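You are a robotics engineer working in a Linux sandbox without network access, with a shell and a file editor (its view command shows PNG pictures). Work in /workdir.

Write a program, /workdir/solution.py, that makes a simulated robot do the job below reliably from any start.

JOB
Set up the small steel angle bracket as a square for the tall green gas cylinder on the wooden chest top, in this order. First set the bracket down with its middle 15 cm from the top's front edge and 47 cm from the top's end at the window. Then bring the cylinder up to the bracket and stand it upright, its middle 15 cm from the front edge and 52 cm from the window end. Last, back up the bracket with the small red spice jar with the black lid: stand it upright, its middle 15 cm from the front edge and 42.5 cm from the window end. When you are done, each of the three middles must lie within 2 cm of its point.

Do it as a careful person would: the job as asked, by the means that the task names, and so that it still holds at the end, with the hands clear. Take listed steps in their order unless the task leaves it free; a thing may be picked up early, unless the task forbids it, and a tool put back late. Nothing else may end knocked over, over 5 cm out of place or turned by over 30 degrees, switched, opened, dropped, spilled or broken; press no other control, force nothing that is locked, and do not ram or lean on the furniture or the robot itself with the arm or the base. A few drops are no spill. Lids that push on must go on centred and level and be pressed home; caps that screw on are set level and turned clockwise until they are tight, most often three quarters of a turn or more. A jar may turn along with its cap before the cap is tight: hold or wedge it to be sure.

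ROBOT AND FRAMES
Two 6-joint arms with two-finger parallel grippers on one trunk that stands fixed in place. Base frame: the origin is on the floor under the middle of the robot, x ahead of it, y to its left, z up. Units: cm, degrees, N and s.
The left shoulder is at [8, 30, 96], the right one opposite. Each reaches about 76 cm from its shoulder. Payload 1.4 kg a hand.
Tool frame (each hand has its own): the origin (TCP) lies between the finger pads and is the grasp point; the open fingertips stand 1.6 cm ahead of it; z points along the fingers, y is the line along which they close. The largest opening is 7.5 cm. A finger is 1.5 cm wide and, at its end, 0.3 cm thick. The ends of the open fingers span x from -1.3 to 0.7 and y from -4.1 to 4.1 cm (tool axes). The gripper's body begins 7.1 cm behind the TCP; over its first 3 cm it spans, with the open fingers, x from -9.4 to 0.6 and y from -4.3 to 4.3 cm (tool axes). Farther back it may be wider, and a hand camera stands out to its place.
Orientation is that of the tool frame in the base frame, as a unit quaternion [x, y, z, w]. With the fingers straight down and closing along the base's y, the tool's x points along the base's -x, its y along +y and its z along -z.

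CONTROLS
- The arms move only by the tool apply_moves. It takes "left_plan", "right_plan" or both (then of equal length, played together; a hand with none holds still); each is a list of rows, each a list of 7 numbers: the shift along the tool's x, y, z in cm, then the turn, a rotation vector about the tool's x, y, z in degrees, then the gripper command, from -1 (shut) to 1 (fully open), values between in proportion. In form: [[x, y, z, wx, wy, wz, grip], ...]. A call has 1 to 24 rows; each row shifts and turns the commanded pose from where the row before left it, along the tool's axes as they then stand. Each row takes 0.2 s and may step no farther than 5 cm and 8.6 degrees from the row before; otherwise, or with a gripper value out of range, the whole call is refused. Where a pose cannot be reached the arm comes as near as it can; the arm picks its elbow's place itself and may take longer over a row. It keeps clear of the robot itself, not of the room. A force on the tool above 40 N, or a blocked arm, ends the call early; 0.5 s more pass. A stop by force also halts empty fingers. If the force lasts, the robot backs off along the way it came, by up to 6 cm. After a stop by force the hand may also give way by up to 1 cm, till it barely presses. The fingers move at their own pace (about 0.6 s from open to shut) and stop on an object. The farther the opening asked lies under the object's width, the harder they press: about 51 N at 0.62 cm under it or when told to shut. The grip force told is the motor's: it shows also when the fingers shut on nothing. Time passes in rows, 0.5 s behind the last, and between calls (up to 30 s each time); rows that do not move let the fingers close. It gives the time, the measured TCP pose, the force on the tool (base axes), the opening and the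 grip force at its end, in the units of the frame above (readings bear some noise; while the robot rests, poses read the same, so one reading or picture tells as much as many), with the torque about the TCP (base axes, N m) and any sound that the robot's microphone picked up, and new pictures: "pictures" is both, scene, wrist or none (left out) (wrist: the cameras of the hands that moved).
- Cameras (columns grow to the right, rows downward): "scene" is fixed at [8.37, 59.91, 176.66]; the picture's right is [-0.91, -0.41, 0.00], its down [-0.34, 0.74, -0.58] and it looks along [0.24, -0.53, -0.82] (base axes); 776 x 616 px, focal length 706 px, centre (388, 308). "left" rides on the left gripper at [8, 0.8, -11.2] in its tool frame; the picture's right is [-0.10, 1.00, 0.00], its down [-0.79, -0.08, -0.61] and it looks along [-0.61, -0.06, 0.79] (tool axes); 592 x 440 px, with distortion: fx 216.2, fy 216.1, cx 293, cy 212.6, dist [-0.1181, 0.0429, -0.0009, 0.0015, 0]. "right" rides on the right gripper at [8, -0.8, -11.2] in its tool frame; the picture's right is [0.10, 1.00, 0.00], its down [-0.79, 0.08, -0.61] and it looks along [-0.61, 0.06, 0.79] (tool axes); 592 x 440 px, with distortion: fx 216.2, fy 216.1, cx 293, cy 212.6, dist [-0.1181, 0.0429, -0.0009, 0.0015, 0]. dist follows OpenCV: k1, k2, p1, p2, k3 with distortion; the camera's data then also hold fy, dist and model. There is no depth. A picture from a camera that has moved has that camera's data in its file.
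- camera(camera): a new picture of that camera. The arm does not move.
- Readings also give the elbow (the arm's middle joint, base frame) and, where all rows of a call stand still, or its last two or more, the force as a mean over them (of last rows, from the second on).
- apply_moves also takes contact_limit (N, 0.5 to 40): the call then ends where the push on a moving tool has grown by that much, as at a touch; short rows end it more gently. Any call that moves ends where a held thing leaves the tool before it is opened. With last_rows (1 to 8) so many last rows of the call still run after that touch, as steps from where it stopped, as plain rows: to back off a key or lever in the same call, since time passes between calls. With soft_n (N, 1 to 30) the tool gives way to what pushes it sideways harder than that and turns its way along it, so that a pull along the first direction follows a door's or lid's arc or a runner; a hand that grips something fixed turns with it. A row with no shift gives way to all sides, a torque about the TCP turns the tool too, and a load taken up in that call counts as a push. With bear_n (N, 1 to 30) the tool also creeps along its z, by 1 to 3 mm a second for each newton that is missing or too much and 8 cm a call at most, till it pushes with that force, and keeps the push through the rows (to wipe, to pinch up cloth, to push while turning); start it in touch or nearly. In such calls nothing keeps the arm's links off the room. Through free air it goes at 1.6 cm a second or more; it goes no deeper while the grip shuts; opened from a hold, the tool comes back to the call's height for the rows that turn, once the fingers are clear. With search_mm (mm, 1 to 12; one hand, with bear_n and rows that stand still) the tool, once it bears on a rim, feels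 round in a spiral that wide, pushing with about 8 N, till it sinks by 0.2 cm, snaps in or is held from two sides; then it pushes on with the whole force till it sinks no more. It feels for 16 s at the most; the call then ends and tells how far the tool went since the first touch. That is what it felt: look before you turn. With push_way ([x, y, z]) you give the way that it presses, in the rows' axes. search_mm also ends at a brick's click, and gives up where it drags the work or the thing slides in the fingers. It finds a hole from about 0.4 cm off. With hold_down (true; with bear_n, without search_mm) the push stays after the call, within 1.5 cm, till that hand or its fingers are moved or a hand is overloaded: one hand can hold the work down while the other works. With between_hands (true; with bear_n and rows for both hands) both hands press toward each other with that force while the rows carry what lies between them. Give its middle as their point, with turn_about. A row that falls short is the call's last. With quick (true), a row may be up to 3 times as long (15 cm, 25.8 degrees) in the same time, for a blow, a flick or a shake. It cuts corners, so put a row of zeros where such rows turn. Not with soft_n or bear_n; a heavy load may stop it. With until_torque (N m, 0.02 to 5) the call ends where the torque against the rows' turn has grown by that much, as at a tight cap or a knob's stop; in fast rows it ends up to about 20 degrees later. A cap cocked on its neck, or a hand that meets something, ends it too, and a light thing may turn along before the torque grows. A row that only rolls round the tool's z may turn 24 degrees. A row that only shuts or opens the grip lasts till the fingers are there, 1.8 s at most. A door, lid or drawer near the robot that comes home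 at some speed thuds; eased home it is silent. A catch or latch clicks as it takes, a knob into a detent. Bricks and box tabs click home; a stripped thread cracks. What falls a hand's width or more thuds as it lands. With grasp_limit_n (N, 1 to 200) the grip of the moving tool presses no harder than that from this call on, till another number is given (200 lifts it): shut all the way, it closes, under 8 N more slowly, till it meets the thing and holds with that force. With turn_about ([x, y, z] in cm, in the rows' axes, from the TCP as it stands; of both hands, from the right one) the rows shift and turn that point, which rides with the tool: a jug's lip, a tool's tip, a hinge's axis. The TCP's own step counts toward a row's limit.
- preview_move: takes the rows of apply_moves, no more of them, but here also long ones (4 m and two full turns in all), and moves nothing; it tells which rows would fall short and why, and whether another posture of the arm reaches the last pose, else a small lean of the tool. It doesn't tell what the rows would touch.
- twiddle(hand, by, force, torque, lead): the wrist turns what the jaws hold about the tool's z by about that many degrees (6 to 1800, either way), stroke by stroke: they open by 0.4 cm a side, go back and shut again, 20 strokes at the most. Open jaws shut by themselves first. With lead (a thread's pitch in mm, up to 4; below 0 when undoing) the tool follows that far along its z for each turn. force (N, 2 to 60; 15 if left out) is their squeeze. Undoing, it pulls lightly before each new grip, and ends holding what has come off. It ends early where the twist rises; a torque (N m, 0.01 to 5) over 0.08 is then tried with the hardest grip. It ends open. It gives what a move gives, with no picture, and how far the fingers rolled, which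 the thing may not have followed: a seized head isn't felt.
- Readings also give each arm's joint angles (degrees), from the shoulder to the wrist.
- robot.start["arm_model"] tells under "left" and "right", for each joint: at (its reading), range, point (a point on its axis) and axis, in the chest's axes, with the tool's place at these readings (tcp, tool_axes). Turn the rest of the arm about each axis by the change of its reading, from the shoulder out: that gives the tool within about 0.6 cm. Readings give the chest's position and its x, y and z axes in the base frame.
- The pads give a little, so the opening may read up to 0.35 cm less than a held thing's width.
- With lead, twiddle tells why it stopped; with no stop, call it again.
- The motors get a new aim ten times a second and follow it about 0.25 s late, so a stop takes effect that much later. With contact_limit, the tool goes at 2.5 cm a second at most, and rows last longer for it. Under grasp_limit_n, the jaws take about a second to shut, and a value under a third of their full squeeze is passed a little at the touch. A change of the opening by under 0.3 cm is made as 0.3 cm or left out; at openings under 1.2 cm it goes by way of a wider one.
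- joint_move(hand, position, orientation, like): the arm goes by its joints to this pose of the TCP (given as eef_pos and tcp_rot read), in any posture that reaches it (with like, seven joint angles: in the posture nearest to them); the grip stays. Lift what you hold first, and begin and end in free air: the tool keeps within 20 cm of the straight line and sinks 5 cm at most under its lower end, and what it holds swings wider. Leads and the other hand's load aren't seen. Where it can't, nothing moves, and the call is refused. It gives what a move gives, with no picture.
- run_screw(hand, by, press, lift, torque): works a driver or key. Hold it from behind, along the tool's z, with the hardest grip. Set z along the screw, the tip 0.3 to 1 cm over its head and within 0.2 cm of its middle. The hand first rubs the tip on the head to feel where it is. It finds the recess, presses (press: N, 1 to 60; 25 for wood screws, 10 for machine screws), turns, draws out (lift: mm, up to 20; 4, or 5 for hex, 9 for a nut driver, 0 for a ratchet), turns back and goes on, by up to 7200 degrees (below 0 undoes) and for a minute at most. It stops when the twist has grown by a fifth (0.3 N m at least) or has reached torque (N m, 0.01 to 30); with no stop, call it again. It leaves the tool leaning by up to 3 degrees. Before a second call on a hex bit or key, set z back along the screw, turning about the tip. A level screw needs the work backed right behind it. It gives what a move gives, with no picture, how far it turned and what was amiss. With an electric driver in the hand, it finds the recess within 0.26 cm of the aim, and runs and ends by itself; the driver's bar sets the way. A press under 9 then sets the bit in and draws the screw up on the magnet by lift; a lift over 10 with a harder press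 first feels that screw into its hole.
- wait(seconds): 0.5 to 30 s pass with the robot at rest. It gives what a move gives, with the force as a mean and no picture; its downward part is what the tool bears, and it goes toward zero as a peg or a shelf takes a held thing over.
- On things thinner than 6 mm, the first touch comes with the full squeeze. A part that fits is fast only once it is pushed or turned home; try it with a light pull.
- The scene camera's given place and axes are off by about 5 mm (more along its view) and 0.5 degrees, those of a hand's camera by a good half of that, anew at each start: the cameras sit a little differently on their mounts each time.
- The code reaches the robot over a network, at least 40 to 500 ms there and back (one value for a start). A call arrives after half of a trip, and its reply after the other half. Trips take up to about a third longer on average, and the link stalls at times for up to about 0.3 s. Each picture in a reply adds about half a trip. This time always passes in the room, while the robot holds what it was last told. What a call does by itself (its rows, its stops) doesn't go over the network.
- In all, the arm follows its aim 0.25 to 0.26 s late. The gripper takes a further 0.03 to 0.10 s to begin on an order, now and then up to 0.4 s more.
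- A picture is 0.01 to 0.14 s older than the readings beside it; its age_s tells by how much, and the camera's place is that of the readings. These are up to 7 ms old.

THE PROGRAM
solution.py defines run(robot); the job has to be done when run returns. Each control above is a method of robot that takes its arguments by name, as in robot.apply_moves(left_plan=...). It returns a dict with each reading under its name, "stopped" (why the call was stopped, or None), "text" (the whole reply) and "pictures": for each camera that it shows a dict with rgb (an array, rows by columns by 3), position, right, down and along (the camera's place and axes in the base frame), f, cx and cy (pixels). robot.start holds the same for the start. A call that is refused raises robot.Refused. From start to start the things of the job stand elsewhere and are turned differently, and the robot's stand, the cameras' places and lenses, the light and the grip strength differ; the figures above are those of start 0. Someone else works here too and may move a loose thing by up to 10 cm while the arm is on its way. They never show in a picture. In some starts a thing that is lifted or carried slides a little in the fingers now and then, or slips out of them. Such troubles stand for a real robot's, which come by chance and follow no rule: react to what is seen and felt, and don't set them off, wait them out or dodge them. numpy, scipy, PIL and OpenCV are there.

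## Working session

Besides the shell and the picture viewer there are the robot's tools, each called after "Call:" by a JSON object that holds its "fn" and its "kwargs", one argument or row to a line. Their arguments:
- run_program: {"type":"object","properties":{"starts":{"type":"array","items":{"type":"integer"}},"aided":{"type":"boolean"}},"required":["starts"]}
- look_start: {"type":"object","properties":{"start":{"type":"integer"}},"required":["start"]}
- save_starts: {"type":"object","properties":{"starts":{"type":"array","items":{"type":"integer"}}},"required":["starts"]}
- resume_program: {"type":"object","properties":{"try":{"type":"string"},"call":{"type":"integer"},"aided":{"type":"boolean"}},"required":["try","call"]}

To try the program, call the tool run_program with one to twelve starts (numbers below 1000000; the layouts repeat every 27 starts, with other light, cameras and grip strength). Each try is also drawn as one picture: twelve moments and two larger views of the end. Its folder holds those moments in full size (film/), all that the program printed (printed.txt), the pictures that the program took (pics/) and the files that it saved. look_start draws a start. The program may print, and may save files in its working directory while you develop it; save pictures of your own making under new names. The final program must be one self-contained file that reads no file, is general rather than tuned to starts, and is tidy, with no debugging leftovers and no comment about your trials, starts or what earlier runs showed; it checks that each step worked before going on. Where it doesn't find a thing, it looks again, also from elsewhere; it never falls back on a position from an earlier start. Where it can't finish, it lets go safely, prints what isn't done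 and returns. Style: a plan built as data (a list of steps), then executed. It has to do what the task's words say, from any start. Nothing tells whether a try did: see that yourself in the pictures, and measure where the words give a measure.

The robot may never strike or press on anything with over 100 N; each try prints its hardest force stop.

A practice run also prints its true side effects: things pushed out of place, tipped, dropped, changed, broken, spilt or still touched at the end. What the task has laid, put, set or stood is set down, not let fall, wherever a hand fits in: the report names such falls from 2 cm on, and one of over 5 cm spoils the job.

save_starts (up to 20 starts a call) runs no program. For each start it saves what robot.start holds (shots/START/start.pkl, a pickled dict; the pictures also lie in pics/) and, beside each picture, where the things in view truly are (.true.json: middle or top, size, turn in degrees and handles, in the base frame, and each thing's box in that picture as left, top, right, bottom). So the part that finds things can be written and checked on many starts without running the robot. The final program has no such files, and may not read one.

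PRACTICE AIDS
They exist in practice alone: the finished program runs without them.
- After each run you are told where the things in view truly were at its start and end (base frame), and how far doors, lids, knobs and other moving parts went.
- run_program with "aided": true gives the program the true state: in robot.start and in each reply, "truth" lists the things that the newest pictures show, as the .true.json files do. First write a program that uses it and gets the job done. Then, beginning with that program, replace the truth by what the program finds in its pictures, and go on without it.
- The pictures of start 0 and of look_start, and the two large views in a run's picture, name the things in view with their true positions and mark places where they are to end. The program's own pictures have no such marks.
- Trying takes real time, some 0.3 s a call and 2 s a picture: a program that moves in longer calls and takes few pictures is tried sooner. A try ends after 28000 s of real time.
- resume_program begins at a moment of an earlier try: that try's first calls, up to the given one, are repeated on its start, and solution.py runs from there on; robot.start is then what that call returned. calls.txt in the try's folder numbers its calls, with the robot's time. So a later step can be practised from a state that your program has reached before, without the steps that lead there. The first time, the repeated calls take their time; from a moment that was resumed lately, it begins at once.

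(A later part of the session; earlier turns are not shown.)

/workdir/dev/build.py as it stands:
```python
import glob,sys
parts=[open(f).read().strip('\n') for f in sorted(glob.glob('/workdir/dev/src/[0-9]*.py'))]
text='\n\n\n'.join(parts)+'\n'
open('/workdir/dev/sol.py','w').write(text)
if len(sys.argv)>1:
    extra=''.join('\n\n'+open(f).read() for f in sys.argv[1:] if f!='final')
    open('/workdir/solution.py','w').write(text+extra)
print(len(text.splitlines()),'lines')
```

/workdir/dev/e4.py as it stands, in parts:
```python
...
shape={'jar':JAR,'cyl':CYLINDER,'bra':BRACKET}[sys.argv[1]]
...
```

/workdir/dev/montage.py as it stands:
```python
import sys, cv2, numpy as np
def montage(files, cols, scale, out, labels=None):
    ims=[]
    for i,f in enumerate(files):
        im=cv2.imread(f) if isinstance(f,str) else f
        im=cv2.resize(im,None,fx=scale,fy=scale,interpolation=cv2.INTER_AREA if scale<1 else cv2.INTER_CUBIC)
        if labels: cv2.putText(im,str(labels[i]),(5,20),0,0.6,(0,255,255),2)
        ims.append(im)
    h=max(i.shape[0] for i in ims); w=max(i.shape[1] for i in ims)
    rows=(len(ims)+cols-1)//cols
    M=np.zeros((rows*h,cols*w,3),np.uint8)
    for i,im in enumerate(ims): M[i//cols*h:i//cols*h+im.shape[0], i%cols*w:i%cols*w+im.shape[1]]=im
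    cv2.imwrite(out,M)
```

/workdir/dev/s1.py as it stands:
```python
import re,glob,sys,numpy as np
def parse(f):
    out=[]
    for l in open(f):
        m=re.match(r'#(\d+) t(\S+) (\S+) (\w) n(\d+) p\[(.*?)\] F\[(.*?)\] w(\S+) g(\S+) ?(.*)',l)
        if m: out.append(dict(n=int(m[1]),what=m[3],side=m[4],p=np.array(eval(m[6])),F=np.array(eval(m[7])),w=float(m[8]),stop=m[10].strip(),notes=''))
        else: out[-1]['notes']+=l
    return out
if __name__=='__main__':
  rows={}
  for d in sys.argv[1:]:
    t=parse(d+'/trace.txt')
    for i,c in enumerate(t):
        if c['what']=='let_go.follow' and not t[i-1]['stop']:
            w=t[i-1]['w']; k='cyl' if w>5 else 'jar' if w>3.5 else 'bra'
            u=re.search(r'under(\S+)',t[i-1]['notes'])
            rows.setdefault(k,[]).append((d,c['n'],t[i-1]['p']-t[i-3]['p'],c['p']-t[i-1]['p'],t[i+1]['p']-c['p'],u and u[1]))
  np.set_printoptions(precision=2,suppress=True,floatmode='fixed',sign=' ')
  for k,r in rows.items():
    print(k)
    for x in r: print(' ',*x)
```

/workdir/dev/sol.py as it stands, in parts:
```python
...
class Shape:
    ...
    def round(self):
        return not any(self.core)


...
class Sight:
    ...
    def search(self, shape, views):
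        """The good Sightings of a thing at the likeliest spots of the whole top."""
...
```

Call:
{"fn": "run_program", "kwargs": {
  "starts": [0,7,6,25,11,18,1,16,12,19,10,21],
  "aided": true
}}

```text
start 0: the program ran to its end; ended at 264 s after 150 calls; force stops 0; side effects: none; picture: runs/020_start0/film.png
truly, at the start (base frame, cm): angle bracket middle [42.0, -10.2, 90.0], turned 90.0 degrees; canning chest top top [50.0, 0.0, 88.5], turned -90.0 degrees; soda gas cylinder middle [44.1, 12.8, 98.2], turned -96.0 degrees; paprika jar middle [44.7, -17.5, 92.2], turned -19.0 degrees; spare wooden knob middle [43.0, 29.8, 89.8], turned 90.0 degrees; right canning chest top drawer middle [43.3, -25.0, 69.3], slid to 0.0 (shut 0.0, open 17.5); left canning chest top drawer middle [43.3, 25.0, 69.3], slid to 0.0 (shut 0.0, open 17.5)
truly, at the end (base frame, cm): angle bracket middle [47.8, -4.0, 90.0], turned 105.0 degrees; canning chest top top [50.0, 0.0, 88.5], turned -90.0 degrees; soda gas cylinder middle [48.2, 1.2, 98.2], turned -107.0 degrees; paprika jar middle [48.3, -8.5, 92.2], turned 6.0 degrees; spare wooden knob middle [43.0, 29.8, 89.8], turned 90.0 degrees; left canning chest top drawer middle [43.3, 25.0, 69.3], slid to 0.0 (shut 0.0, open 17.5); right canning chest top drawer middle [43.3, -25.0, 69.3], slid to 0.0 (shut 0.0, open 17.5)
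truly, parts that move: right canning chest top drawer slides from 0 (shut) to 175 (open) mm: 0 at the start, 0 to 0 on the way, 0 at the end; left canning chest top drawer slides from 0 (shut) to 175 (open) mm: 0 at the start, 0 to 0 on the way, 0 at the end
scenario 0 undone []
real plan undone []

start 7: the program ran to its end; ended at 256 s after 126 calls; force stops 0; side effects: none; picture: runs/020_start7/film.png
truly, at the start (base frame, cm): angle bracket middle [39.8, -17.1, 90.0], turned -140.0 degrees; canning chest top top [50.0, -5.0, 88.5], turned -90.0 degrees; soda gas cylinder middle [43.6, 18.0, 98.2], turned 95.0 degrees; paprika jar middle [45.2, -26.3, 92.2], turned 81.0 degrees; spare wooden knob middle [43.0, 25.0, 89.8], turned 90.0 degrees; right canning chest top drawer middle [43.3, -30.0, 69.3], slid to 0.0 (shut 0.0, open 17.5); left canning chest top drawer middle [43.3, 20.0, 69.3], slid to 0.0 (shut 0.0, open 17.5)
truly, at the end (base frame, cm): angle bracket middle [47.9, -9.2, 90.0], turned -164.0 degrees; canning chest top top [50.0, -5.0, 88.5], turned -90.0 degrees; soda gas cylinder middle [48.2, -4.1, 98.2], turned 75.0 degrees; paprika jar middle [48.2, -13.4, 92.2], turned 122.0 degrees; spare wooden knob middle [43.0, 25.0, 89.8], turned 90.0 degrees; right canning chest top drawer middle [43.3, -30.0, 69.3], slid to 0.0 (shut 0.0, open 17.5); left canning chest top drawer middle [43.3, 20.0, 69.3], slid to 0.0 (shut 0.0, open 17.5)
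truly, parts that move: right canning chest top drawer slides from 0 (shut) to 175 (open) mm: 0 at the start, 0 to 0 on the way, 0 at the end; left canning chest top drawer slides from 0 (shut) to 175 (open) mm: 0 at the start, 0 to 0 on the way, 0 at the end
Trying again: the spice jar is not where it was.
scenario 0 undone []
real plan undone []

start 6: the program ran to its end; ended at 238 s after 112 calls; force stops 0; side effects: none; picture: runs/020_start6/film.png
truly, at the start (base frame, cm): angle bracket middle [43.6, -16.5, 90.0], turned 74.0 degrees; canning chest top top [50.0, -5.0, 88.5], turned -90.0 degrees; soda gas cylinder middle [49.4, 8.3, 98.2], turned -96.0 degrees; paprika jar middle [45.2, -23.9, 92.2], turned -1.0 degrees; spare wooden knob middle [41.1, 23.0, 89.8], turned 90.0 degrees; left canning chest top drawer middle [43.3, 20.0, 69.3], slid to 0.0 (shut 0.0, open 17.5); right canning chest top drawer middle [43.3, -30.0, 69.3], slid to 0.0 (shut 0.0, open 17.5)
truly, at the end (base frame, cm): angle bracket middle [48.0, -9.0, 90.0], turned 91.0 degrees; canning chest top top [50.0, -5.0, 88.5], turned -90.0 degrees; soda gas cylinder middle [48.2, -4.0, 98.2], turned -108.0 degrees; paprika jar middle [48.0, -13.5, 92.2], turned 12.0 degrees; spare wooden knob middle [41.1, 23.0, 89.8], turned 90.0 degrees; right canning chest top drawer middle [43.3, -30.0, 69.3], slid to 0.0 (shut 0.0, open 17.5); left canning chest top drawer middle [43.3, 20.0, 69.3], slid to 0.0 (shut 0.0, open 17.5)
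truly, parts that move: left canning chest top drawer slides from 0 (shut) to 175 (open) mm: 0 at the start, 0 to 0 on the way, 0 at the end; right canning chest top drawer slides from 0 (shut) to 175 (open) mm: 0 at the start, 0 to 0 on the way, 0 at the end
scenario 1 undone []
real plan undone []

start 25: the program ran to its end; ended at 231 s after 118 calls; force stops 0; side effects: none; picture: runs/020_start25/film.png
truly, at the start (base frame, cm): angle bracket middle [45.5, -18.3, 90.0], turned -6.0 degrees; canning chest top top [55.0, -5.0, 88.5], turned -90.0 degrees; soda gas cylinder middle [48.7, 13.2, 98.2], turned -172.0 degrees; paprika jar middle [47.6, -26.0, 92.2], turned 90.0 degrees; spare wooden knob middle [45.6, 23.0, 89.8], turned 90.0 degrees; right canning chest top drawer middle [48.3, -30.0, 69.3], slid to 0.0 (shut 0.0, open 17.5); left canning chest top drawer middle [48.3, 20.0, 69.3], slid to 0.0 (shut 0.0, open 17.5)
truly, at the end (base frame, cm): angle bracket middle [53.3, -8.9, 90.0], turned 3.0 degrees; canning chest top top [55.0, -5.0, 88.5], turned -90.0 degrees; soda gas cylinder middle [53.1, -4.5, 98.2], turned 173.0 degrees; paprika jar middle [53.5, -13.2, 92.2], turned 119.0 degrees; spare wooden knob middle [45.6, 23.0, 89.8], turned 90.0 degrees; right canning chest top drawer middle [48.3, -30.0, 69.3], slid to 0.0 (shut 0.0, open 17.5); left canning chest top drawer middle [48.3, 20.0, 69.3], slid to 0.0 (shut 0.0, open 17.5)
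truly, parts that move: right canning chest top drawer slides from 0 (shut) to 175 (open) mm: 0 at the start, 0 to 0 on the way, 0 at the end; left canning chest top drawer slides from 0 (shut) to 175 (open) mm: 0 at the start, 0 to 0 on the way, 0 at the end
scenario 1 undone []
real plan undone []

start 11: the program ran to its end; ended at 381 s after 205 calls; force stops 0; side effects: none; picture: runs/020_start11/film.png
truly, at the start (base frame, cm): angle bracket middle [39.4, -9.7, 90.0], turned -12.0 degrees; canning chest top top [50.0, 5.0, 88.5], turned -90.0 degrees; soda gas cylinder middle [44.8, 26.6, 98.2], turned 89.0 degrees; paprika jar middle [42.8, -16.0, 92.2], turned 90.0 degrees; spare wooden knob middle [40.8, 33.0, 89.8], turned 90.0 degrees; right canning chest top drawer middle [43.3, -20.0, 69.3], slid to 0.0 (shut 0.0, open 17.5); left canning chest top drawer middle [43.3, 30.0, 69.3], slid to 0.0 (shut 0.0, open 17.5)
truly, at the end (base frame, cm): angle bracket middle [48.1, 0.9, 90.0], turned 1.0 degrees; canning chest top top [50.0, 5.0, 88.5], turned -90.0 degrees; soda gas cylinder middle [48.1, 5.8, 98.2], turned 66.0 degrees; paprika jar middle [48.6, -3.3, 92.2], turned 112.0 degrees; spare wooden knob middle [40.8, 33.0, 89.8], turned 90.0 degrees; left canning chest top drawer middle [43.3, 30.0, 69.3], slid to 0.0 (shut 0.0, open 17.5); right canning chest top drawer middle [43.3, -20.0, 69.3], slid to 0.0 (shut 0.0, open 17.5)
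truly, parts that move: right canning chest top drawer slides from 0 (shut) to 175 (open) mm: 0 at the start, 0 to 0 on the way, 0 at the end; left canning chest top drawer slides from 0 (shut) to 175 (open) mm: 0 at the start, 0 to 0 on the way, 0 at the end
Trying again: the spice jar is not where it was.
scenario 2 undone []
Trying again: the left hand was stopped: stopped in row 9 (left hand): the held thing left the tool; the commanded pose is now the measured one.
real plan undone []

start 18: the program ran to its end; ended at 466 s after 213 calls; force stops 0; side effects: none; picture: runs/020_start18/film.png
truly, at the start (base frame, cm): angle bracket middle [40.0, -17.0, 90.0], turned 90.0 degrees; canning chest top top [50.0, -5.0, 88.5], turned -90.0 degrees; soda gas cylinder middle [43.7, 13.7, 98.2], turned 91.0 degrees; paprika jar middle [43.7, -23.1, 92.2], turned -160.0 degrees; spare wooden knob middle [41.0, 23.0, 89.8], turned 90.0 degrees; right canning chest top drawer middle [43.3, -30.0, 69.3], slid to 0.0 (shut 0.0, open 17.5); left canning chest top drawer middle [43.3, 20.0, 69.3], slid to 0.0 (shut 0.0, open 17.5)
truly, at the end (base frame, cm): angle bracket middle [47.6, -8.8, 90.0], turned 90.0 degrees; canning chest top top [50.0, -5.0, 88.5], turned -90.0 degrees; soda gas cylinder middle [48.1, -3.9, 98.2], turned 55.0 degrees; paprika jar middle [48.1, -13.3, 92.2], turned -149.0 degrees; spare wooden knob middle [41.0, 23.0, 89.8], turned 90.0 degrees; right canning chest top drawer middle [43.3, -30.0, 69.3], slid to 0.0 (shut 0.0, open 17.5); left canning chest top drawer middle [43.3, 20.0, 69.3], slid to 0.0 (shut 0.0, open 17.5)
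truly, parts that move: right canning chest top drawer slides from 0 (shut) to 175 (open) mm: 0 at the start, 0 to 0 on the way, 0 at the end; left canning chest top drawer slides from 0 (shut) to 175 (open) mm: 0 at the start, 0 to 0 on the way, 0 at the end
scenario 2 undone []
Trying again: the right hand was stopped: stopped in row 8 (right hand): the held thing left the tool; the commanded pose is now the measured one.
Trying again: the right hand was stopped: stopped in row 8 (right hand): the held thing left the tool; the commanded pose is now the measured one.
real plan undone []

start 1: the program ran to its end; ended at 248 s after 141 calls; force stops 0; side effects: none; picture: runs/020_start1/film.png
truly, at the start (base frame, cm): angle bracket middle [47.0, -13.6, 90.0], turned 90.0 degrees; canning chest top top [55.0, 0.0, 88.5], turned -90.0 degrees; soda gas cylinder middle [50.6, 12.3, 98.2], turned -77.0 degrees; paprika jar middle [51.5, -19.4, 92.2], turned -92.0 degrees; spare wooden knob middle [48.0, 26.4, 89.8], turned 90.0 degrees; left canning chest top drawer middle [48.3, 25.0, 69.3], slid to 0.0 (shut 0.0, open 17.5); right canning chest top drawer middle [48.3, -25.0, 69.3], slid to 0.0 (shut 0.0, open 17.5)
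truly, at the end (base frame, cm): angle bracket middle [53.2, -3.9, 90.0], turned 90.0 degrees; canning chest top top [55.0, 0.0, 88.5], turned -90.0 degrees; soda gas cylinder middle [53.2, 1.2, 98.2], turned -87.0 degrees; paprika jar middle [53.3, -8.3, 92.2], turned -79.0 degrees; spare wooden knob middle [48.0, 26.4, 89.8], turned 90.0 degrees; left canning chest top drawer middle [48.3, 25.0, 69.3], slid to 0.0 (shut 0.0, open 17.5); right canning chest top drawer middle [48.3, -25.0, 69.3], slid to 0.0 (shut 0.0, open 17.5)
truly, parts that move: left canning chest top drawer slides from 0 (shut) to 175 (open) mm: 0 at the start, 0 to 0 on the way, 0 at the end; right canning chest top drawer slides from 0 (shut) to 175 (open) mm: 0 at the start, 0 to 0 on the way, 0 at the end
scenario 3 undone []
real plan undone []

start 16: the program ran to its end; ended at 262 s after 137 calls; force stops 0; side effects: none; picture: runs/020_start16/film.png
truly, at the start (base frame, cm): angle bracket middle [43.7, -12.0, 90.0], turned 90.0 degrees; canning chest top top [50.0, 0.0, 88.5], turned -90.0 degrees; soda gas cylinder middle [49.6, 18.0, 98.2], turned 167.0 degrees; paprika jar middle [43.7, -20.3, 92.2], turned -1.0 degrees; spare wooden knob middle [44.7, 28.0, 89.8], turned 90.0 degrees; right canning chest top drawer middle [43.3, -25.0, 69.3], slid to 0.0 (shut 0.0, open 17.5); left canning chest top drawer middle [43.3, 25.0, 69.3], slid to 0.0 (shut 0.0, open 17.5)
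truly, at the end (base frame, cm): angle bracket middle [48.1, -3.9, 90.0], turned 90.0 degrees; canning chest top top [50.0, 0.0, 88.5], turned -90.0 degrees; soda gas cylinder middle [48.0, 1.1, 98.2], turned 148.0 degrees; paprika jar middle [48.1, -8.3, 92.2], turned 27.0 degrees; spare wooden knob middle [44.7, 28.0, 89.8], turned 90.0 degrees; right canning chest top drawer middle [43.3, -25.0, 69.3], slid to 0.0 (shut 0.0, open 17.5); left canning chest top drawer middle [43.3, 25.0, 69.3], slid to 0.0 (shut 0.0, open 17.5)
truly, parts that move: right canning chest top drawer slides from 0 (shut) to 175 (open) mm: 0 at the start, 0 to 0 on the way, 0 at the end; left canning chest top drawer slides from 0 (shut) to 175 (open) mm: 0 at the start, 0 to 0 on the way, 0 at the end
scenario 3 undone []
real plan undone []

start 12: the program ran to its end; ended at 253 s after 143 calls; force stops 0; side effects: none; picture: runs/020_start12/film.png
truly, at the start (base frame, cm): angle bracket middle [49.1, -13.6, 90.0], turned 0.0 degrees; canning chest top top [55.0, 0.0, 88.5], turned -90.0 degrees; soda gas cylinder middle [50.1, 21.5, 98.2], turned 1.0 degrees; paprika jar middle [48.0, -22.9, 92.2], turned 68.0 degrees; spare wooden knob middle [48.0, 28.0, 89.8], turned 90.0 degrees; left canning chest top drawer middle [48.3, 25.0, 69.3], slid to 0.0 (shut 0.0, open 17.5); right canning chest top drawer middle [48.3, -25.0, 69.3], slid to 0.0 (shut 0.0, open 17.5)
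truly, at the end (base frame, cm): angle bracket middle [53.0, -3.9, 90.0], turned -2.0 degrees; canning chest top top [55.0, 0.0, 88.5], turned -90.0 degrees; soda gas cylinder middle [52.6, 1.0, 98.2], turned -23.0 degrees; paprika jar middle [53.1, -8.3, 92.2], turned 86.0 degrees; spare wooden knob middle [48.0, 28.0, 89.8], turned 90.0 degrees; right canning chest top drawer middle [48.3, -25.0, 69.3], slid to 0.0 (shut 0.0, open 17.5); left canning chest top drawer middle [48.3, 25.0, 69.3], slid to 0.0 (shut 0.0, open 17.5)
truly, parts that move: left canning chest top drawer slides from 0 (shut) to 175 (open) mm: 0 at the start, 0 to 0 on the way, 0 at the end; right canning chest top drawer slides from 0 (shut) to 175 (open) mm: 0 at the start, 0 to 0 on the way, 0 at the end
scenario 4 undone []
real plan undone []

start 19: the program ran to its end; ended at 280 s after 142 calls; force stops 0; side effects: none; picture: runs/020_start19/film.png
truly, at the start (base frame, cm): angle bracket middle [46.6, -16.0, 90.0], turned -159.0 degrees; canning chest top top [55.0, -5.0, 88.5], turned -90.0 degrees; soda gas cylinder middle [53.2, 16.4, 98.2], turned -84.0 degrees; paprika jar middle [49.6, -27.1, 92.2], turned -167.0 degrees; spare wooden knob middle [49.7, 23.0, 89.8], turned 90.0 degrees; right canning chest top drawer middle [48.3, -30.0, 69.3], slid to 0.0 (shut 0.0, open 17.5); left canning chest top drawer middle [48.3, 20.0, 69.3], slid to 0.0 (shut 0.0, open 17.5)
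truly, at the end (base frame, cm): angle bracket middle [52.4, -8.8, 90.0], turned -179.0 degrees; canning chest top top [55.0, -5.0, 88.5], turned -90.0 degrees; soda gas cylinder middle [52.4, -4.1, 98.2], turned -103.0 degrees; paprika jar middle [53.0, -13.5, 92.2], turned -148.0 degrees; spare wooden knob middle [49.7, 23.0, 89.8], turned 90.0 degrees; right canning chest top drawer middle [48.3, -30.0, 69.3], slid to 0.0 (shut 0.0, open 17.5); left canning chest top drawer middle [48.3, 20.0, 69.3], slid to 0.0 (shut 0.0, open 17.5)
truly, parts that move: right canning chest top drawer slides from 0 (shut) to 175 (open) mm: 0 at the start, 0 to 0 on the way, 0 at the end; left canning chest top drawer slides from 0 (shut) to 175 (open) mm: 0 at the start, 0 to 0 on the way, 0 at the end
scenario 4 undone []
real plan undone []

start 10: the program ran to its end; ended at 315 s after 163 calls; force stops 0; side effects: none; picture: runs/020_start10/film.png
truly, at the start (base frame, cm): angle bracket middle [43.1, -19.4, 90.0], turned -97.0 degrees; canning chest top top [50.0, -5.0, 88.5], turned -90.0 degrees; soda gas cylinder middle [46.4, 13.1, 98.2], turned 100.0 degrees; paprika jar middle [44.9, -26.5, 92.2], turned -87.0 degrees; spare wooden knob middle [43.0, 21.4, 89.8], turned 90.0 degrees; left canning chest top drawer middle [43.3, 20.0, 69.3], slid to 0.0 (shut 0.0, open 17.5); right canning chest top drawer middle [43.3, -30.0, 69.3], slid to 0.0 (shut 0.0, open 17.5)
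truly, at the end (base frame, cm): angle bracket middle [47.7, -9.2, 90.0], turned -135.0 degrees; canning chest top top [50.0, -5.0, 88.5], turned -90.0 degrees; soda gas cylinder middle [47.8, -3.9, 98.2], turned 75.0 degrees; paprika jar middle [48.3, -13.7, 92.2], turned -44.0 degrees; spare wooden knob middle [43.0, 21.4, 89.8], turned 90.0 degrees; right canning chest top drawer middle [43.3, -30.0, 69.3], slid to 0.0 (shut 0.0, open 17.5); left canning chest top drawer middle [43.3, 20.0, 69.3], slid to 0.0 (shut 0.0, open 17.5)
truly, parts that move: left canning chest top drawer slides from 0 (shut) to 175 (open) mm: 0 at the start, 0 to 0 on the way, 0 at the end; right canning chest top drawer slides from 0 (shut) to 175 (open) mm: 0 at the start, 0 to 0 on the way, 0 at the end
Trying again: the angle bracket is not where it was.
scenario 5 undone []
real plan undone []

start 21: the program ran to its end; ended at 278 s after 153 calls; force stops 0; side effects: none; picture: runs/020_start21/film.png
truly, at the start (base frame, cm): angle bracket middle [47.0, -12.6, 90.0], turned -3.0 degrees; canning chest top top [55.0, 0.0, 88.5], turned -90.0 degrees; soda gas cylinder middle [48.6, 14.9, 98.2], turned -172.0 degrees; paprika jar middle [47.7, -20.3, 92.2], turned -19.0 degrees; spare wooden knob middle [48.0, 26.7, 89.8], turned 90.0 degrees; right canning chest top drawer middle [48.3, -25.0, 69.3], slid to 0.0 (shut 0.0, open 17.5); left canning chest top drawer middle [48.3, 25.0, 69.3], slid to 0.0 (shut 0.0, open 17.5)
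truly, at the end (base frame, cm): angle bracket middle [52.7, -4.2, 90.0], turned -60.0 degrees; canning chest top top [55.0, 0.0, 88.5], turned -90.0 degrees; soda gas cylinder middle [53.0, 1.5, 98.2], turned 175.0 degrees; paprika jar middle [53.2, -8.7, 92.2], turned -15.0 degrees; spare wooden knob middle [48.0, 26.7, 89.8], turned 90.0 degrees; left canning chest top drawer middle [48.3, 25.0, 69.3], slid to 0.0 (shut 0.0, open 17.5); right canning chest top drawer middle [48.3, -25.0, 69.3], slid to 0.0 (shut 0.0, open 17.5)
truly, parts that move: right canning chest top drawer slides from 0 (shut) to 175 (open) mm: 0 at the start, 0 to 0 on the way, 0 at the end; left canning chest top drawer slides from 0 (shut) to 175 (open) mm: 0 at the start, 0 to 0 on the way, 0 at the end
scenario 5 undone []
real plan undone []
```

```bash
cd /workdir/runs; grep -n "left the tool" -B5 -A10 020_start18/trace.txt -h | cut -c1-220
```

```text
188-#103 t221.8 move.follow r n1 p[48.25, -3.47, 99.85] F[-0.1, 0.6, -0.9] w7.46 g0.0  
189-#104 t222.8 approach.look r n1 p[48.22, -3.43, 99.86] F[1.5, 2.8, -0.9] w7.46 g0.1  
190-      rerr[-0.26 0.02 -0.14][-2.12 -1.32 0.78]
191-      cyli e[0.11 0.04 0.00] @[48.0, -3.6, 98.2] jar e[0.11 -0.05 0.05] @[49.2, -22.8, 92.2] brac e[0.05 0.09 0.00] y0 @[50.5, -9.0, 90.0]
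192-#105 t225.4 grip.set_opening r n4 p[48.23, -3.51, 99.82] F[0.1, 0.9, -0.9] w5.7 g58.7  
193:#106 t228.8 move.follow r n8 p[49.86, -2.6, 107.25] F[0.5, 0.5, 0.3] w1.41 g59.2 stopped in row 8 (right hand): the held thing left the tool; the commanded pose is now the measured one 
194-#107 t230.3 let_go.follow r n3 p[49.86, -2.6, 107.26] F[-0.4, 0.4, 0.4] w1.41 g58.5  
195-#108 t232.5 let_go.set_opening r n4 p[49.84, -2.58, 107.26] F[-0.5, 0.7, 0.4] w7.3 g0.1  
196-#109 t235.4 move.follow r n10 p[42.82, -7.02, 110.03] F[2.9, 1.1, 1.2] w7.3 g0.1  
197-#110 t239.1 move.follow r n14 p[22.02, -31.96, 102.1] F[1.7, 1.7, 3.0] w7.3 g0.1  
198-#111 t240.2 survey.look l n1 p[22.62, 31.73, 101.77] F[0.4, -0.1, 0.5] w7.3 g0.0  
199-#111 t240.2 survey.look r n1 p[21.98, -31.91, 101.99] F[0.1, 0.0, 0.9] w7.3 g0.1  
200-      lerr[-0.49 0.25 0.57][-2.27 -2.84 4.52] rerr[-0.39 -0.13 0.06][-1.44 -0.40 1.56]
201-      cyli e[0.13 -0.01 0.00] @[47.8, -3.7, 98.2] jar e[0.11 -0.05 0.05] @[49.2, -22.8, 92.2] brac e[-0.00 -0.01 0.00] y1 @[50.5, -9.0, 90.0] knob e[-0.13 -0.37 0.00]
202-#112 t243.3 approach.set_opening r n4 p[21.97, -31.91, 101.98] F[1.6, 0.2, 1.1] w7.3 g0.0  
203-#113 t246.8 move.follow r n13 p[40.51, -5.87, 104.12] F[-3.4, -4.1, -2.8] w7.3 g0.1  
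--
211-#117 t254.0 move.follow r n6 p[48.33, -3.81, 100.04] F[-4.2, -2.4, -1.4] w7.3 g0.1  
212-#118 t255.1 approach.look r n1 p[48.34, -3.81, 100.06] F[-3.2, -2.4, -0.4] w7.3 g0.1  
213-      rerr[-0.36 0.11 -0.03][-2.30 -0.93 1.08]
214-      cyli e[0.11 -0.01 0.00] @[47.8, -3.7, 98.2] jar e[0.12 -0.02 0.05] @[49.2, -22.8, 92.2] brac e[0.11 0.14 0.00] y-0 @[50.5, -9.0, 90.0]
215-#119 t257.7 grip.set_opening r n4 p[48.38, -3.75, 100.05] F[-3.8, -1.3, 0.1] w5.7 g58.8  
216:#120 t260.8 move.follow r n8 p[50.0, -3.19, 106.78] F[0.0, 0.0, 0.7] w1.44 g58.6 stopped in row 8 (right hand): the held thing left the tool; the commanded pose is now the measured one 
217-#121 t262.4 let_go.follow r n3 p[50.0, -3.18, 106.79] F[-0.7, -0.2, 0.0] w1.44 g58.7  
218-#122 t264.5 let_go.set_opening r n4 p[50.0, -3.19, 106.79] F[0.6, 0.4, 0.1] w7.33 g0.0  
219-#123 t267.4 move.follow r n10 p[42.05, -5.56, 109.89] F[4.7, 2.3, 1.6] w7.33 g0.1  
220-#124 t271.1 move.follow r n14 p[21.98, -31.93, 101.92] F[0.2, 2.1, 0.8] w7.33 g0.0  
221-#125 t272.3 survey.look l n1 p[22.62, 31.73, 101.77] F[0.2, -0.6, 0.0] w7.3 g0.1  
222-#125 t272.3 survey.look r n1 p[21.98, -31.93, 101.91] F[-0.1, 1.2, 0.8] w7.33 g0.1  
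223-      lerr[-0.49 0.25 0.57][-2.28 -2.85 4.52] rerr[-0.37 -0.11 0.09][-1.41 -0.51 1.68]
224-      cyli e[0.06 0.01 0.00] @[47.8, -3.8, 98.2] jar e[0.12 -0.06 0.05] @[49.2, -22.8, 92.2] brac e[0.01 -0.05 0.00] y2 @[50.5, -9.0, 90.0] knob e[-0.13 -0.37 0.00]
225-#126 t275.4 approach.set_opening r n4 p[21.97, -31.93, 101.9] F[0.6, 1.4, 1.0] w7.33 g0.0  
226-#127 t279.0 move.follow r n13 p[42.41, -9.38, 104.11] F[-6.7, -2.2, -3.4] w7.33 g0.0  
```

```bash
cd /workdir/runs; cat > /workdir/dev/s2.py <<'E'
"""Flags looks in traces whose estimates are off, and lists large forces."""
import re,sys,numpy as np
from s1 import parse
for d in sys.argv[1:]:
    t=parse(d+'/trace.txt'); worst={}; flags=[]; fmax=max(t,key=lambda c:np.linalg.norm(c['F']))
    for c in t:
        for m in re.finditer(r'(cyli|jar|brac|knob)([*?]?) e\[(.*?)\](?: y(\S+))?(?: TILT(\d+))?',c['notes']):
            e=np.linalg.norm([float(x) for x in m[3].split()]); worst[m[1]]=max(worst.get(m[1],0),e)
            if (e>0.7 and m[1]!='knob') or e>1.2 or (m[5] and int(m[5])>5) or (m[4] and abs(float(m[4]))>25): flags.append(f"#{c['n']} {c['what']} {m[0]}")
        if 'survey' in c['what'] and re.search(r'(cyli|jar|brac)\?',c['notes']): flags.append(f"#{c['n']} survey miss")
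    print(d,' '.join(f'{k}:{v:.2f}' for k,v in worst.items()),'Fmax',round(np.linalg.norm(fmax['F']),1),fmax['what'],fmax['n'])
    for f in flags: print('    ',f)
E
PYTHONPATH=/workdir/dev python /workdir/dev/s2.py 020_*
```

```text
020_start0 cyli:0.32 jar:0.32 brac:0.47 knob:0.26 Fmax 14.3 move.follow 119
020_start1 cyli:0.44 jar:1.38 brac:0.53 knob:0.27 Fmax 12.8 move.follow 36
     #82 check_hold.look jar e[1.32 -0.41 0.05]
020_start10 cyli:0.25 jar:0.24 brac:0.53 knob:0.58 Fmax 13.7 move.follow 130
     #138 survey miss
     #160 survey miss
020_start11 cyli:0.52 jar:0.39 brac:0.48 knob:0.38 Fmax 11.1 move.follow 156
020_start12 cyli:0.28 jar:0.30 brac:0.24 knob:0.25 Fmax 13.3 move.follow 19
020_start16 cyli:0.27 jar:0.33 brac:0.58 knob:0.20 Fmax 10.1 check_hold.look 39
020_start18 cyli:0.34 jar:0.22 brac:0.49 knob:0.39 Fmax 17.5 move.follow 140
020_start19 cyli:0.76 jar:0.33 brac:0.54 knob:0.22 Fmax 15.3 move.follow 61
     #98 approach.look cyli e[0.53 0.54 0.00]
     #100 approach.look cyli e[0.46 0.60 0.00]
     #109 check_hold.look cyli* e[0.35 0.61 0.15] TILT1
     #139 survey miss
020_start21 cyli:0.46 jar:0.40 brac:0.59 knob:0.11 Fmax 13.4 move.follow 124
020_start25 cyli:0.38 jar:0.34 brac:0.19 knob:0.37 Fmax 14.6 move.follow 87
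020_start6 cyli:0.42 jar:0.24 brac:0.46 knob:0.51 Fmax 14.4 move.follow 81
020_start7 cyli:0.29 jar:0.30 brac:0.45 knob:0.40 Fmax 10.9 move.follow 97
```

```bash
cd /workdir/runs; grep -A9 "^#138 " 020_start10/trace.txt | cut -c1-200 | tail -10;  grep -A9 "^#160 " 020_start10/trace.txt | cut -c1-200| tail -10; grep -A9 "^#139 " 020_start19/trace.txt | cut -c1-200 | tail -10; grep -B5 -A8 "^#82 " 020_start1/trace.txt | cut -c1-200; cd ../dev; python build.py; export OMP_NUM_THREADS=1 OPENBLAS_NUM_THREADS=1; H=40 python e4.py bra 020_start10:138,160 020_start19:139
```

```text
#138 t267.0 survey.look r n1 p[21.48, -30.76, 101.91] F[-0.3, 0.5, -0.1] w7.28 g0.0  
      lerr[0.38 -1.09 0.08][-0.70 -0.19 2.00] rerr[0.57 -1.19 0.03][0.22 -0.66 1.67]
      cyli e[-0.02 -0.04 0.00] @[47.8, -3.9, 98.2] jar e[-0.06 0.01 0.05] @[46.0, -17.0, 92.2] brac? e[-0.14 -0.21 0.00] y7 @[47.7, -9.2, 90.0] knob e[-0.43 -0.39 0.00]
#139 t270.1 move.follow r n9 p[35.1, -16.16, 103.32] F[0.9, 0.8, 0.9] w7.28 g0.0  
#140 t271.0 survey.look r n1 p[35.11, -16.13, 103.33] F[-1.5, -1.8, -0.4] w7.28 g0.1  
      rerr[0.48 -1.35 0.00][-0.67 -0.19 1.76]
      cyli e[-0.02 -0.04 0.00] @[47.8, -3.9, 98.2] jar e[-0.02 -0.02 0.05] @[46.0, -17.0, 92.2] brac e[0.11 0.01 0.00] y2 @[47.7, -9.2, 90.0]
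#141 t273.7 move.follow r n8 p[21.61, -30.83, 102.05] F[0.7, 3.0, 1.4] w7.28 g0.1  
#142 t276.2 approach.set_opening r n4 p[21.49, -30.78, 102.04] F[0.1, -0.8, 0.1] w6.97 g0.0  
#143 t278.8 move.follow r n9 p[39.38, -18.96, 99.38] F[-4.3, -3.7, -3.0] w6.97 g0.1  
#160 t308.0 survey.look l n1 p[21.52, 33.11, 102.05] F[-0.9, 0.3, 0.5] w7.28 g0.1  
#160 t308.0 survey.look r n1 p[21.11, -30.79, 102.3] F[-0.1, 0.9, -1.6] w5.95 g0.0  
      lerr[0.35 -1.11 0.03][-0.76 -0.07 2.00] rerr[0.60 -1.18 0.07][0.23 -0.82 1.66]
      cyli e[-0.05 -0.04 0.00] @[47.8, -3.9, 98.2] jar e[-0.11 -0.01 0.05] @[48.3, -13.7, 92.2] brac? e[0.36 0.31 0.00] y0 @[47.7, -9.2, 90.0] knob e[-0.43 -0.39 0.00]
#161 t311.1 move.follow r n9 p[35.17, -15.74, 103.36] F[-3.3, -2.9, -3.8] w5.95 g0.0  
#162 t312.0 survey.look r n1 p[35.17, -15.74, 103.36] F[-1.4, -2.1, -2.0] w5.95 g0.0  
      rerr[0.48 -1.36 -0.02][-0.70 -0.15 1.74]
      cyli e[-0.05 -0.04 0.00] @[47.8, -3.9, 98.2] jar e[-0.09 -0.01 0.05] @[48.3, -13.7, 92.2] brac e[0.20 0.09 0.00] y-1 @[47.7, -9.2, 90.0]
#163 t314.9 move.follow r n9 p[21.66, -30.56, 102.19] F[1.2, 2.4, 1.7] w5.95 g0.1  
#139 t272.8 survey.look l n1 p[22.7, 32.4, 101.76] F[0.4, -0.9, 0.3] w7.25 g0.1  
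#139 t272.8 survey.look r n1 p[22.6, -31.36, 101.67] F[0.0, 0.8, -1.9] w5.98 g0.0  
      lerr[-0.89 -0.46 0.39][-1.66 -2.95 2.32] rerr[-0.97 -0.74 0.21][0.75 -0.48 -1.71]
      cyli e[0.03 0.01 0.00] @[52.4, -4.1, 98.2] jar e[-0.04 -0.09 0.05] @[53.0, -13.5, 92.2] brac? e[0.24 0.15 0.00] y-0 @[52.4, -8.8, 90.0] knob e[-0.07 -0.21 0.00]
#140 t276.0 move.follow r n10 p[39.93, -15.89, 103.42] F[-3.3, -2.1, -3.5] w5.98 g0.1  
#141 t276.9 survey.look r n1 p[39.93, -15.88, 103.42] F[-3.9, -2.4, -2.3] w5.98 g0.1  
      rerr[-1.05 -0.80 0.20][1.26 -0.03 -1.52]
      cyli e[0.03 0.01 0.00] @[52.4, -4.1, 98.2] jar e[-0.01 -0.10 0.05] @[53.0, -13.5, 92.2] brac e[0.11 0.02 0.00] y0 @[52.4, -8.8, 90.0]
#142 t280.0 move.follow r n10 p[23.46, -31.34, 102.22] F[1.9, 1.7, 1.6] w5.98 g0.2  
#79 t134.2 move.follow r n8 p[40.14, -11.53, 91.79] F[-0.2, -0.4, -3.1] w0.14 g58.8  
#80 t135.0 check_hold.look r n1 p[40.14, -11.53, 91.79] F[0.2, -0.5, -2.7] w0.14 g58.7  
      rerr[-1.84 0.85 0.13][2.42 -1.18 -1.35] hold[-0.09 1.40 0.80] lean0.6 under1.30
      cyli e[0.03 -0.07 0.00] @[57.1, 27.0, 98.2] jar e[-0.27 -0.05 0.05] @[41.3, -20.8, 92.2] brac* e[0.10 -0.18 0.01] y-0 @[40.3, -9.9, 91.3]
#81 t138.9 move.follow r n15 p[46.38, -8.46, 92.14] F[-5.6, -3.2, -1.4] w0.14 g58.9  
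#82 t139.7 check_hold.look r n1 p[46.38, -8.46, 92.15] F[-4.2, -2.1, -0.2] w0.14 g59.4  
      rerr[-1.87 0.82 0.20][2.39 -1.15 -1.21] hold[-0.09 1.40 0.80] lean0.4 under1.78
      cyli e[0.03 -0.07 0.00] @[57.1, 27.0, 98.2] jar e[1.32 -0.41 0.05] @[41.3, -20.8, 92.2] brac* e[0.07 -0.19 -0.01] y0 TILT1 @[46.5, -6.8, 91.8]
#83 t143.6 move.follow r n15 p[52.78, -5.62, 91.96] F[-6.4, -4.8, -2.3] w0.14 g58.7  
#84 t144.4 check_hold.look r n1 p[52.78, -5.62, 91.97] F[-5.1, -3.5, -2.0] w0.14 g59.1  
      rerr[-1.82 0.79 0.20][2.36 -1.11 -1.19] hold[-0.09 1.40 0.80] lean0.1 under1.57
      cyli e[0.03 -0.07 0.00] @[57.1, 27.0, 98.2] jar e[0.08 -0.28 0.05] @[41.3, -20.8, 92.2] brac* e[0.10 -0.17 0.07] y-0 @[52.9, -4.0, 91.5]
#85 t146.9 move.follow r n8 p[52.89, -5.33, 90.43] F[2.5, 1.2, 3.8] w0.14 g59.2  
#86 t147.7 check_hold.look r n1 p[52.89, -5.33, 90.43] F[1.4, 1.4, 2.3] w0.14 g58.9  
1267 lines
```

View /tmp/m3.png

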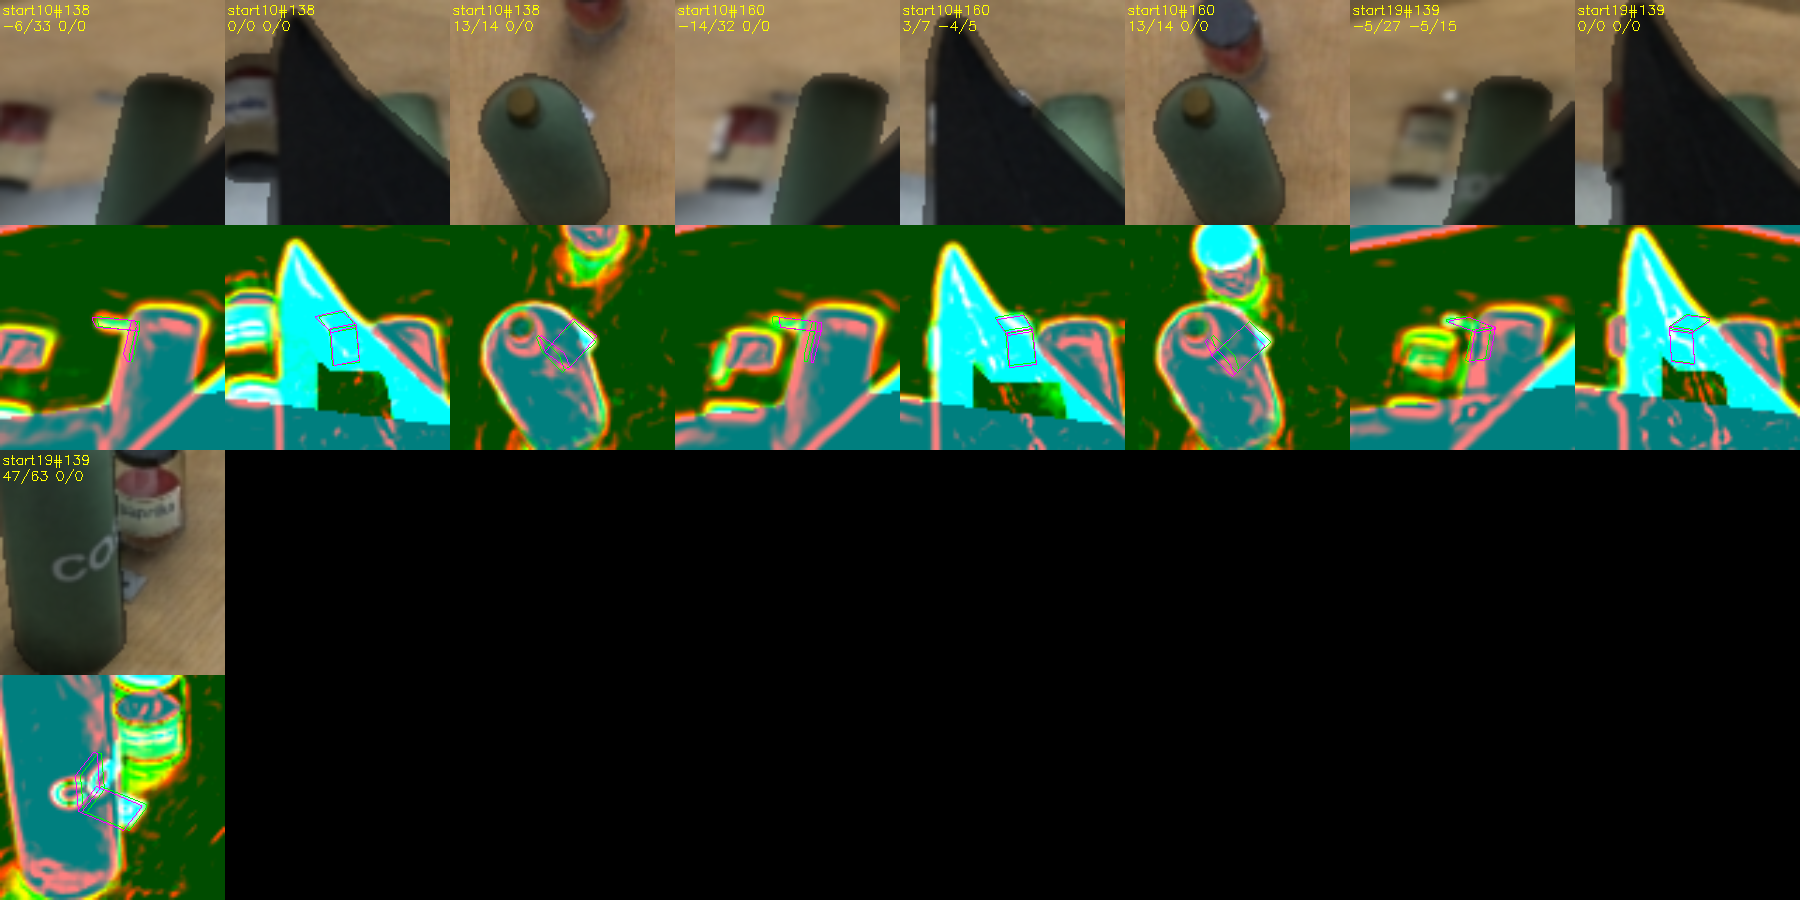

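```bash
cd /workdir/dev; export OMP_NUM_THREADS=1 OPENBLAS_NUM_THREADS=1; H=70 python e4.py jar 020_start1:80,82,84; cp /tmp/m3.png /tmp/m4.png; H=130 python e4.py cyl 020_start19:96,98,100; python - <<'E'
import cv2,numpy as np
a,b=cv2.imread('/tmp/m4.png'),cv2.imread('/tmp/m3.png')
w=max(a.shape[1],b.shape[1]); cv2.imwrite('/tmp/m.png',np.vstack([np.pad(x,((0,0),(0,w-x.shape[1]),(0,0))) for x in (a,b)]))
E
grep -A22 "^#94 " ../runs/020_start19/trace.txt | cut -c1-200
```

```text
#94 t179.8 approach.set_opening l n4 p[22.63, 32.34, 101.69] F[1.3, -1.1, 0.5] w7.28 g0.1  
#95 t183.7 move.follow l n16 p[55.71, 13.64, 103.66] F[-3.2, 2.2, 0.2] w7.28 g0.0  
#96 t184.6 approach.look l n1 p[55.71, 13.64, 103.67] F[-2.8, 1.5, -1.1] w7.28 g0.0  
      lerr[-1.24 -0.34 0.76][-3.19 -1.63 0.92]
      cyli e[0.19 0.31 0.00] @[62.7, 11.4, 98.2] jar e[-0.01 -0.05 0.05] @[60.4, -34.0, 92.2] brac e[0.02 0.28 0.00] y3 @[52.4, -8.8, 90.0]
#97 t186.8 move.follow l n5 p[59.47, 12.52, 101.33] F[-0.9, -0.4, 0.0] w7.28 g0.1  
#98 t187.7 approach.look l n1 p[59.51, 12.5, 101.37] F[-3.7, 1.1, -1.2] w7.28 g0.0  
      lerr[-1.22 -0.26 0.75][-3.08 -1.67 0.86]
      cyli e[0.53 0.54 0.00] @[62.7, 11.4, 98.2] jar e[-0.01 -0.05 0.05] @[60.4, -34.0, 92.2] brac e[-0.11 -0.14 0.00] y6 @[52.4, -8.8, 90.0]
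#99 t189.9 move.follow l n6 p[63.91, 11.23, 99.06] F[-12.2, 4.0, -2.7] w7.28 g0.0  
#100 t190.8 approach.look l n1 p[63.98, 11.26, 99.14] F[-5.7, 2.0, -1.1] w7.28 g0.0  
      lerr[-1.22 -0.18 0.73][-3.03 -1.66 0.81]
      cyli e[0.46 0.60 0.00] @[62.7, 11.4, 98.2] jar e[-0.00 -0.07 0.05] @[60.4, -34.0, 92.2] brac e[-0.11 -0.17 0.00] y6 @[52.4, -8.8, 90.0]
#101 t193.0 grip.set_opening l n4 p[64.02, 11.35, 99.12] F[-5.3, 1.4, 0.4] w5.67 g52.8  
#102 t195.3 move.follow l n8 p[63.89, 11.31, 100.32] F[0.1, -0.5, -8.0] w5.67 g53.1  
#103 t196.2 check_hold.look l n1 p[63.9, 11.31, 100.32] F[0.1, 0.4, -7.8] w5.67 g53.1  
      lerr[-1.32 -0.17 0.46][-2.81 -1.22 0.73] hold[1.70 0.00 0.54] lean1.1 under0.80
      cyli* e[0.34 0.49 -0.05] TILT1 @[62.6, 11.5, 99.1] jar e[-0.00 -0.07 0.05] @[60.4, -34.0, 92.2] brac e[-0.11 -0.17 0.00] y6 @[52.4, -8.8, 90.0]
#104 t199.9 move.follow l n13 p[60.58, 5.96, 100.78] F[8.4, -3.1, -3.9] w5.67 g53.4  
#105 t200.7 check_hold.look l n1 p[60.58, 5.96, 100.75] F[7.2, -3.9, -4.5] w5.67 g53.1  
      lerr[-1.35 -0.21 0.40][-2.73 -0.80 0.71] hold[1.69 0.00 0.55] lean0.7 under1.23
      cyli* e[0.37 0.50 -0.04] TILT1 @[59.3, 6.2, 99.5] jar e[0.01 -0.06 0.05] @[60.4, -34.0, 92.2] brac e[0.21 0.20 0.00] y21 @[52.4, -8.8, 90.0]
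#106 t204.4 move.follow l n13 p[57.2, 0.89, 100.91] F[7.2, -3.7, -4.7] w5.67 g52.1  
```

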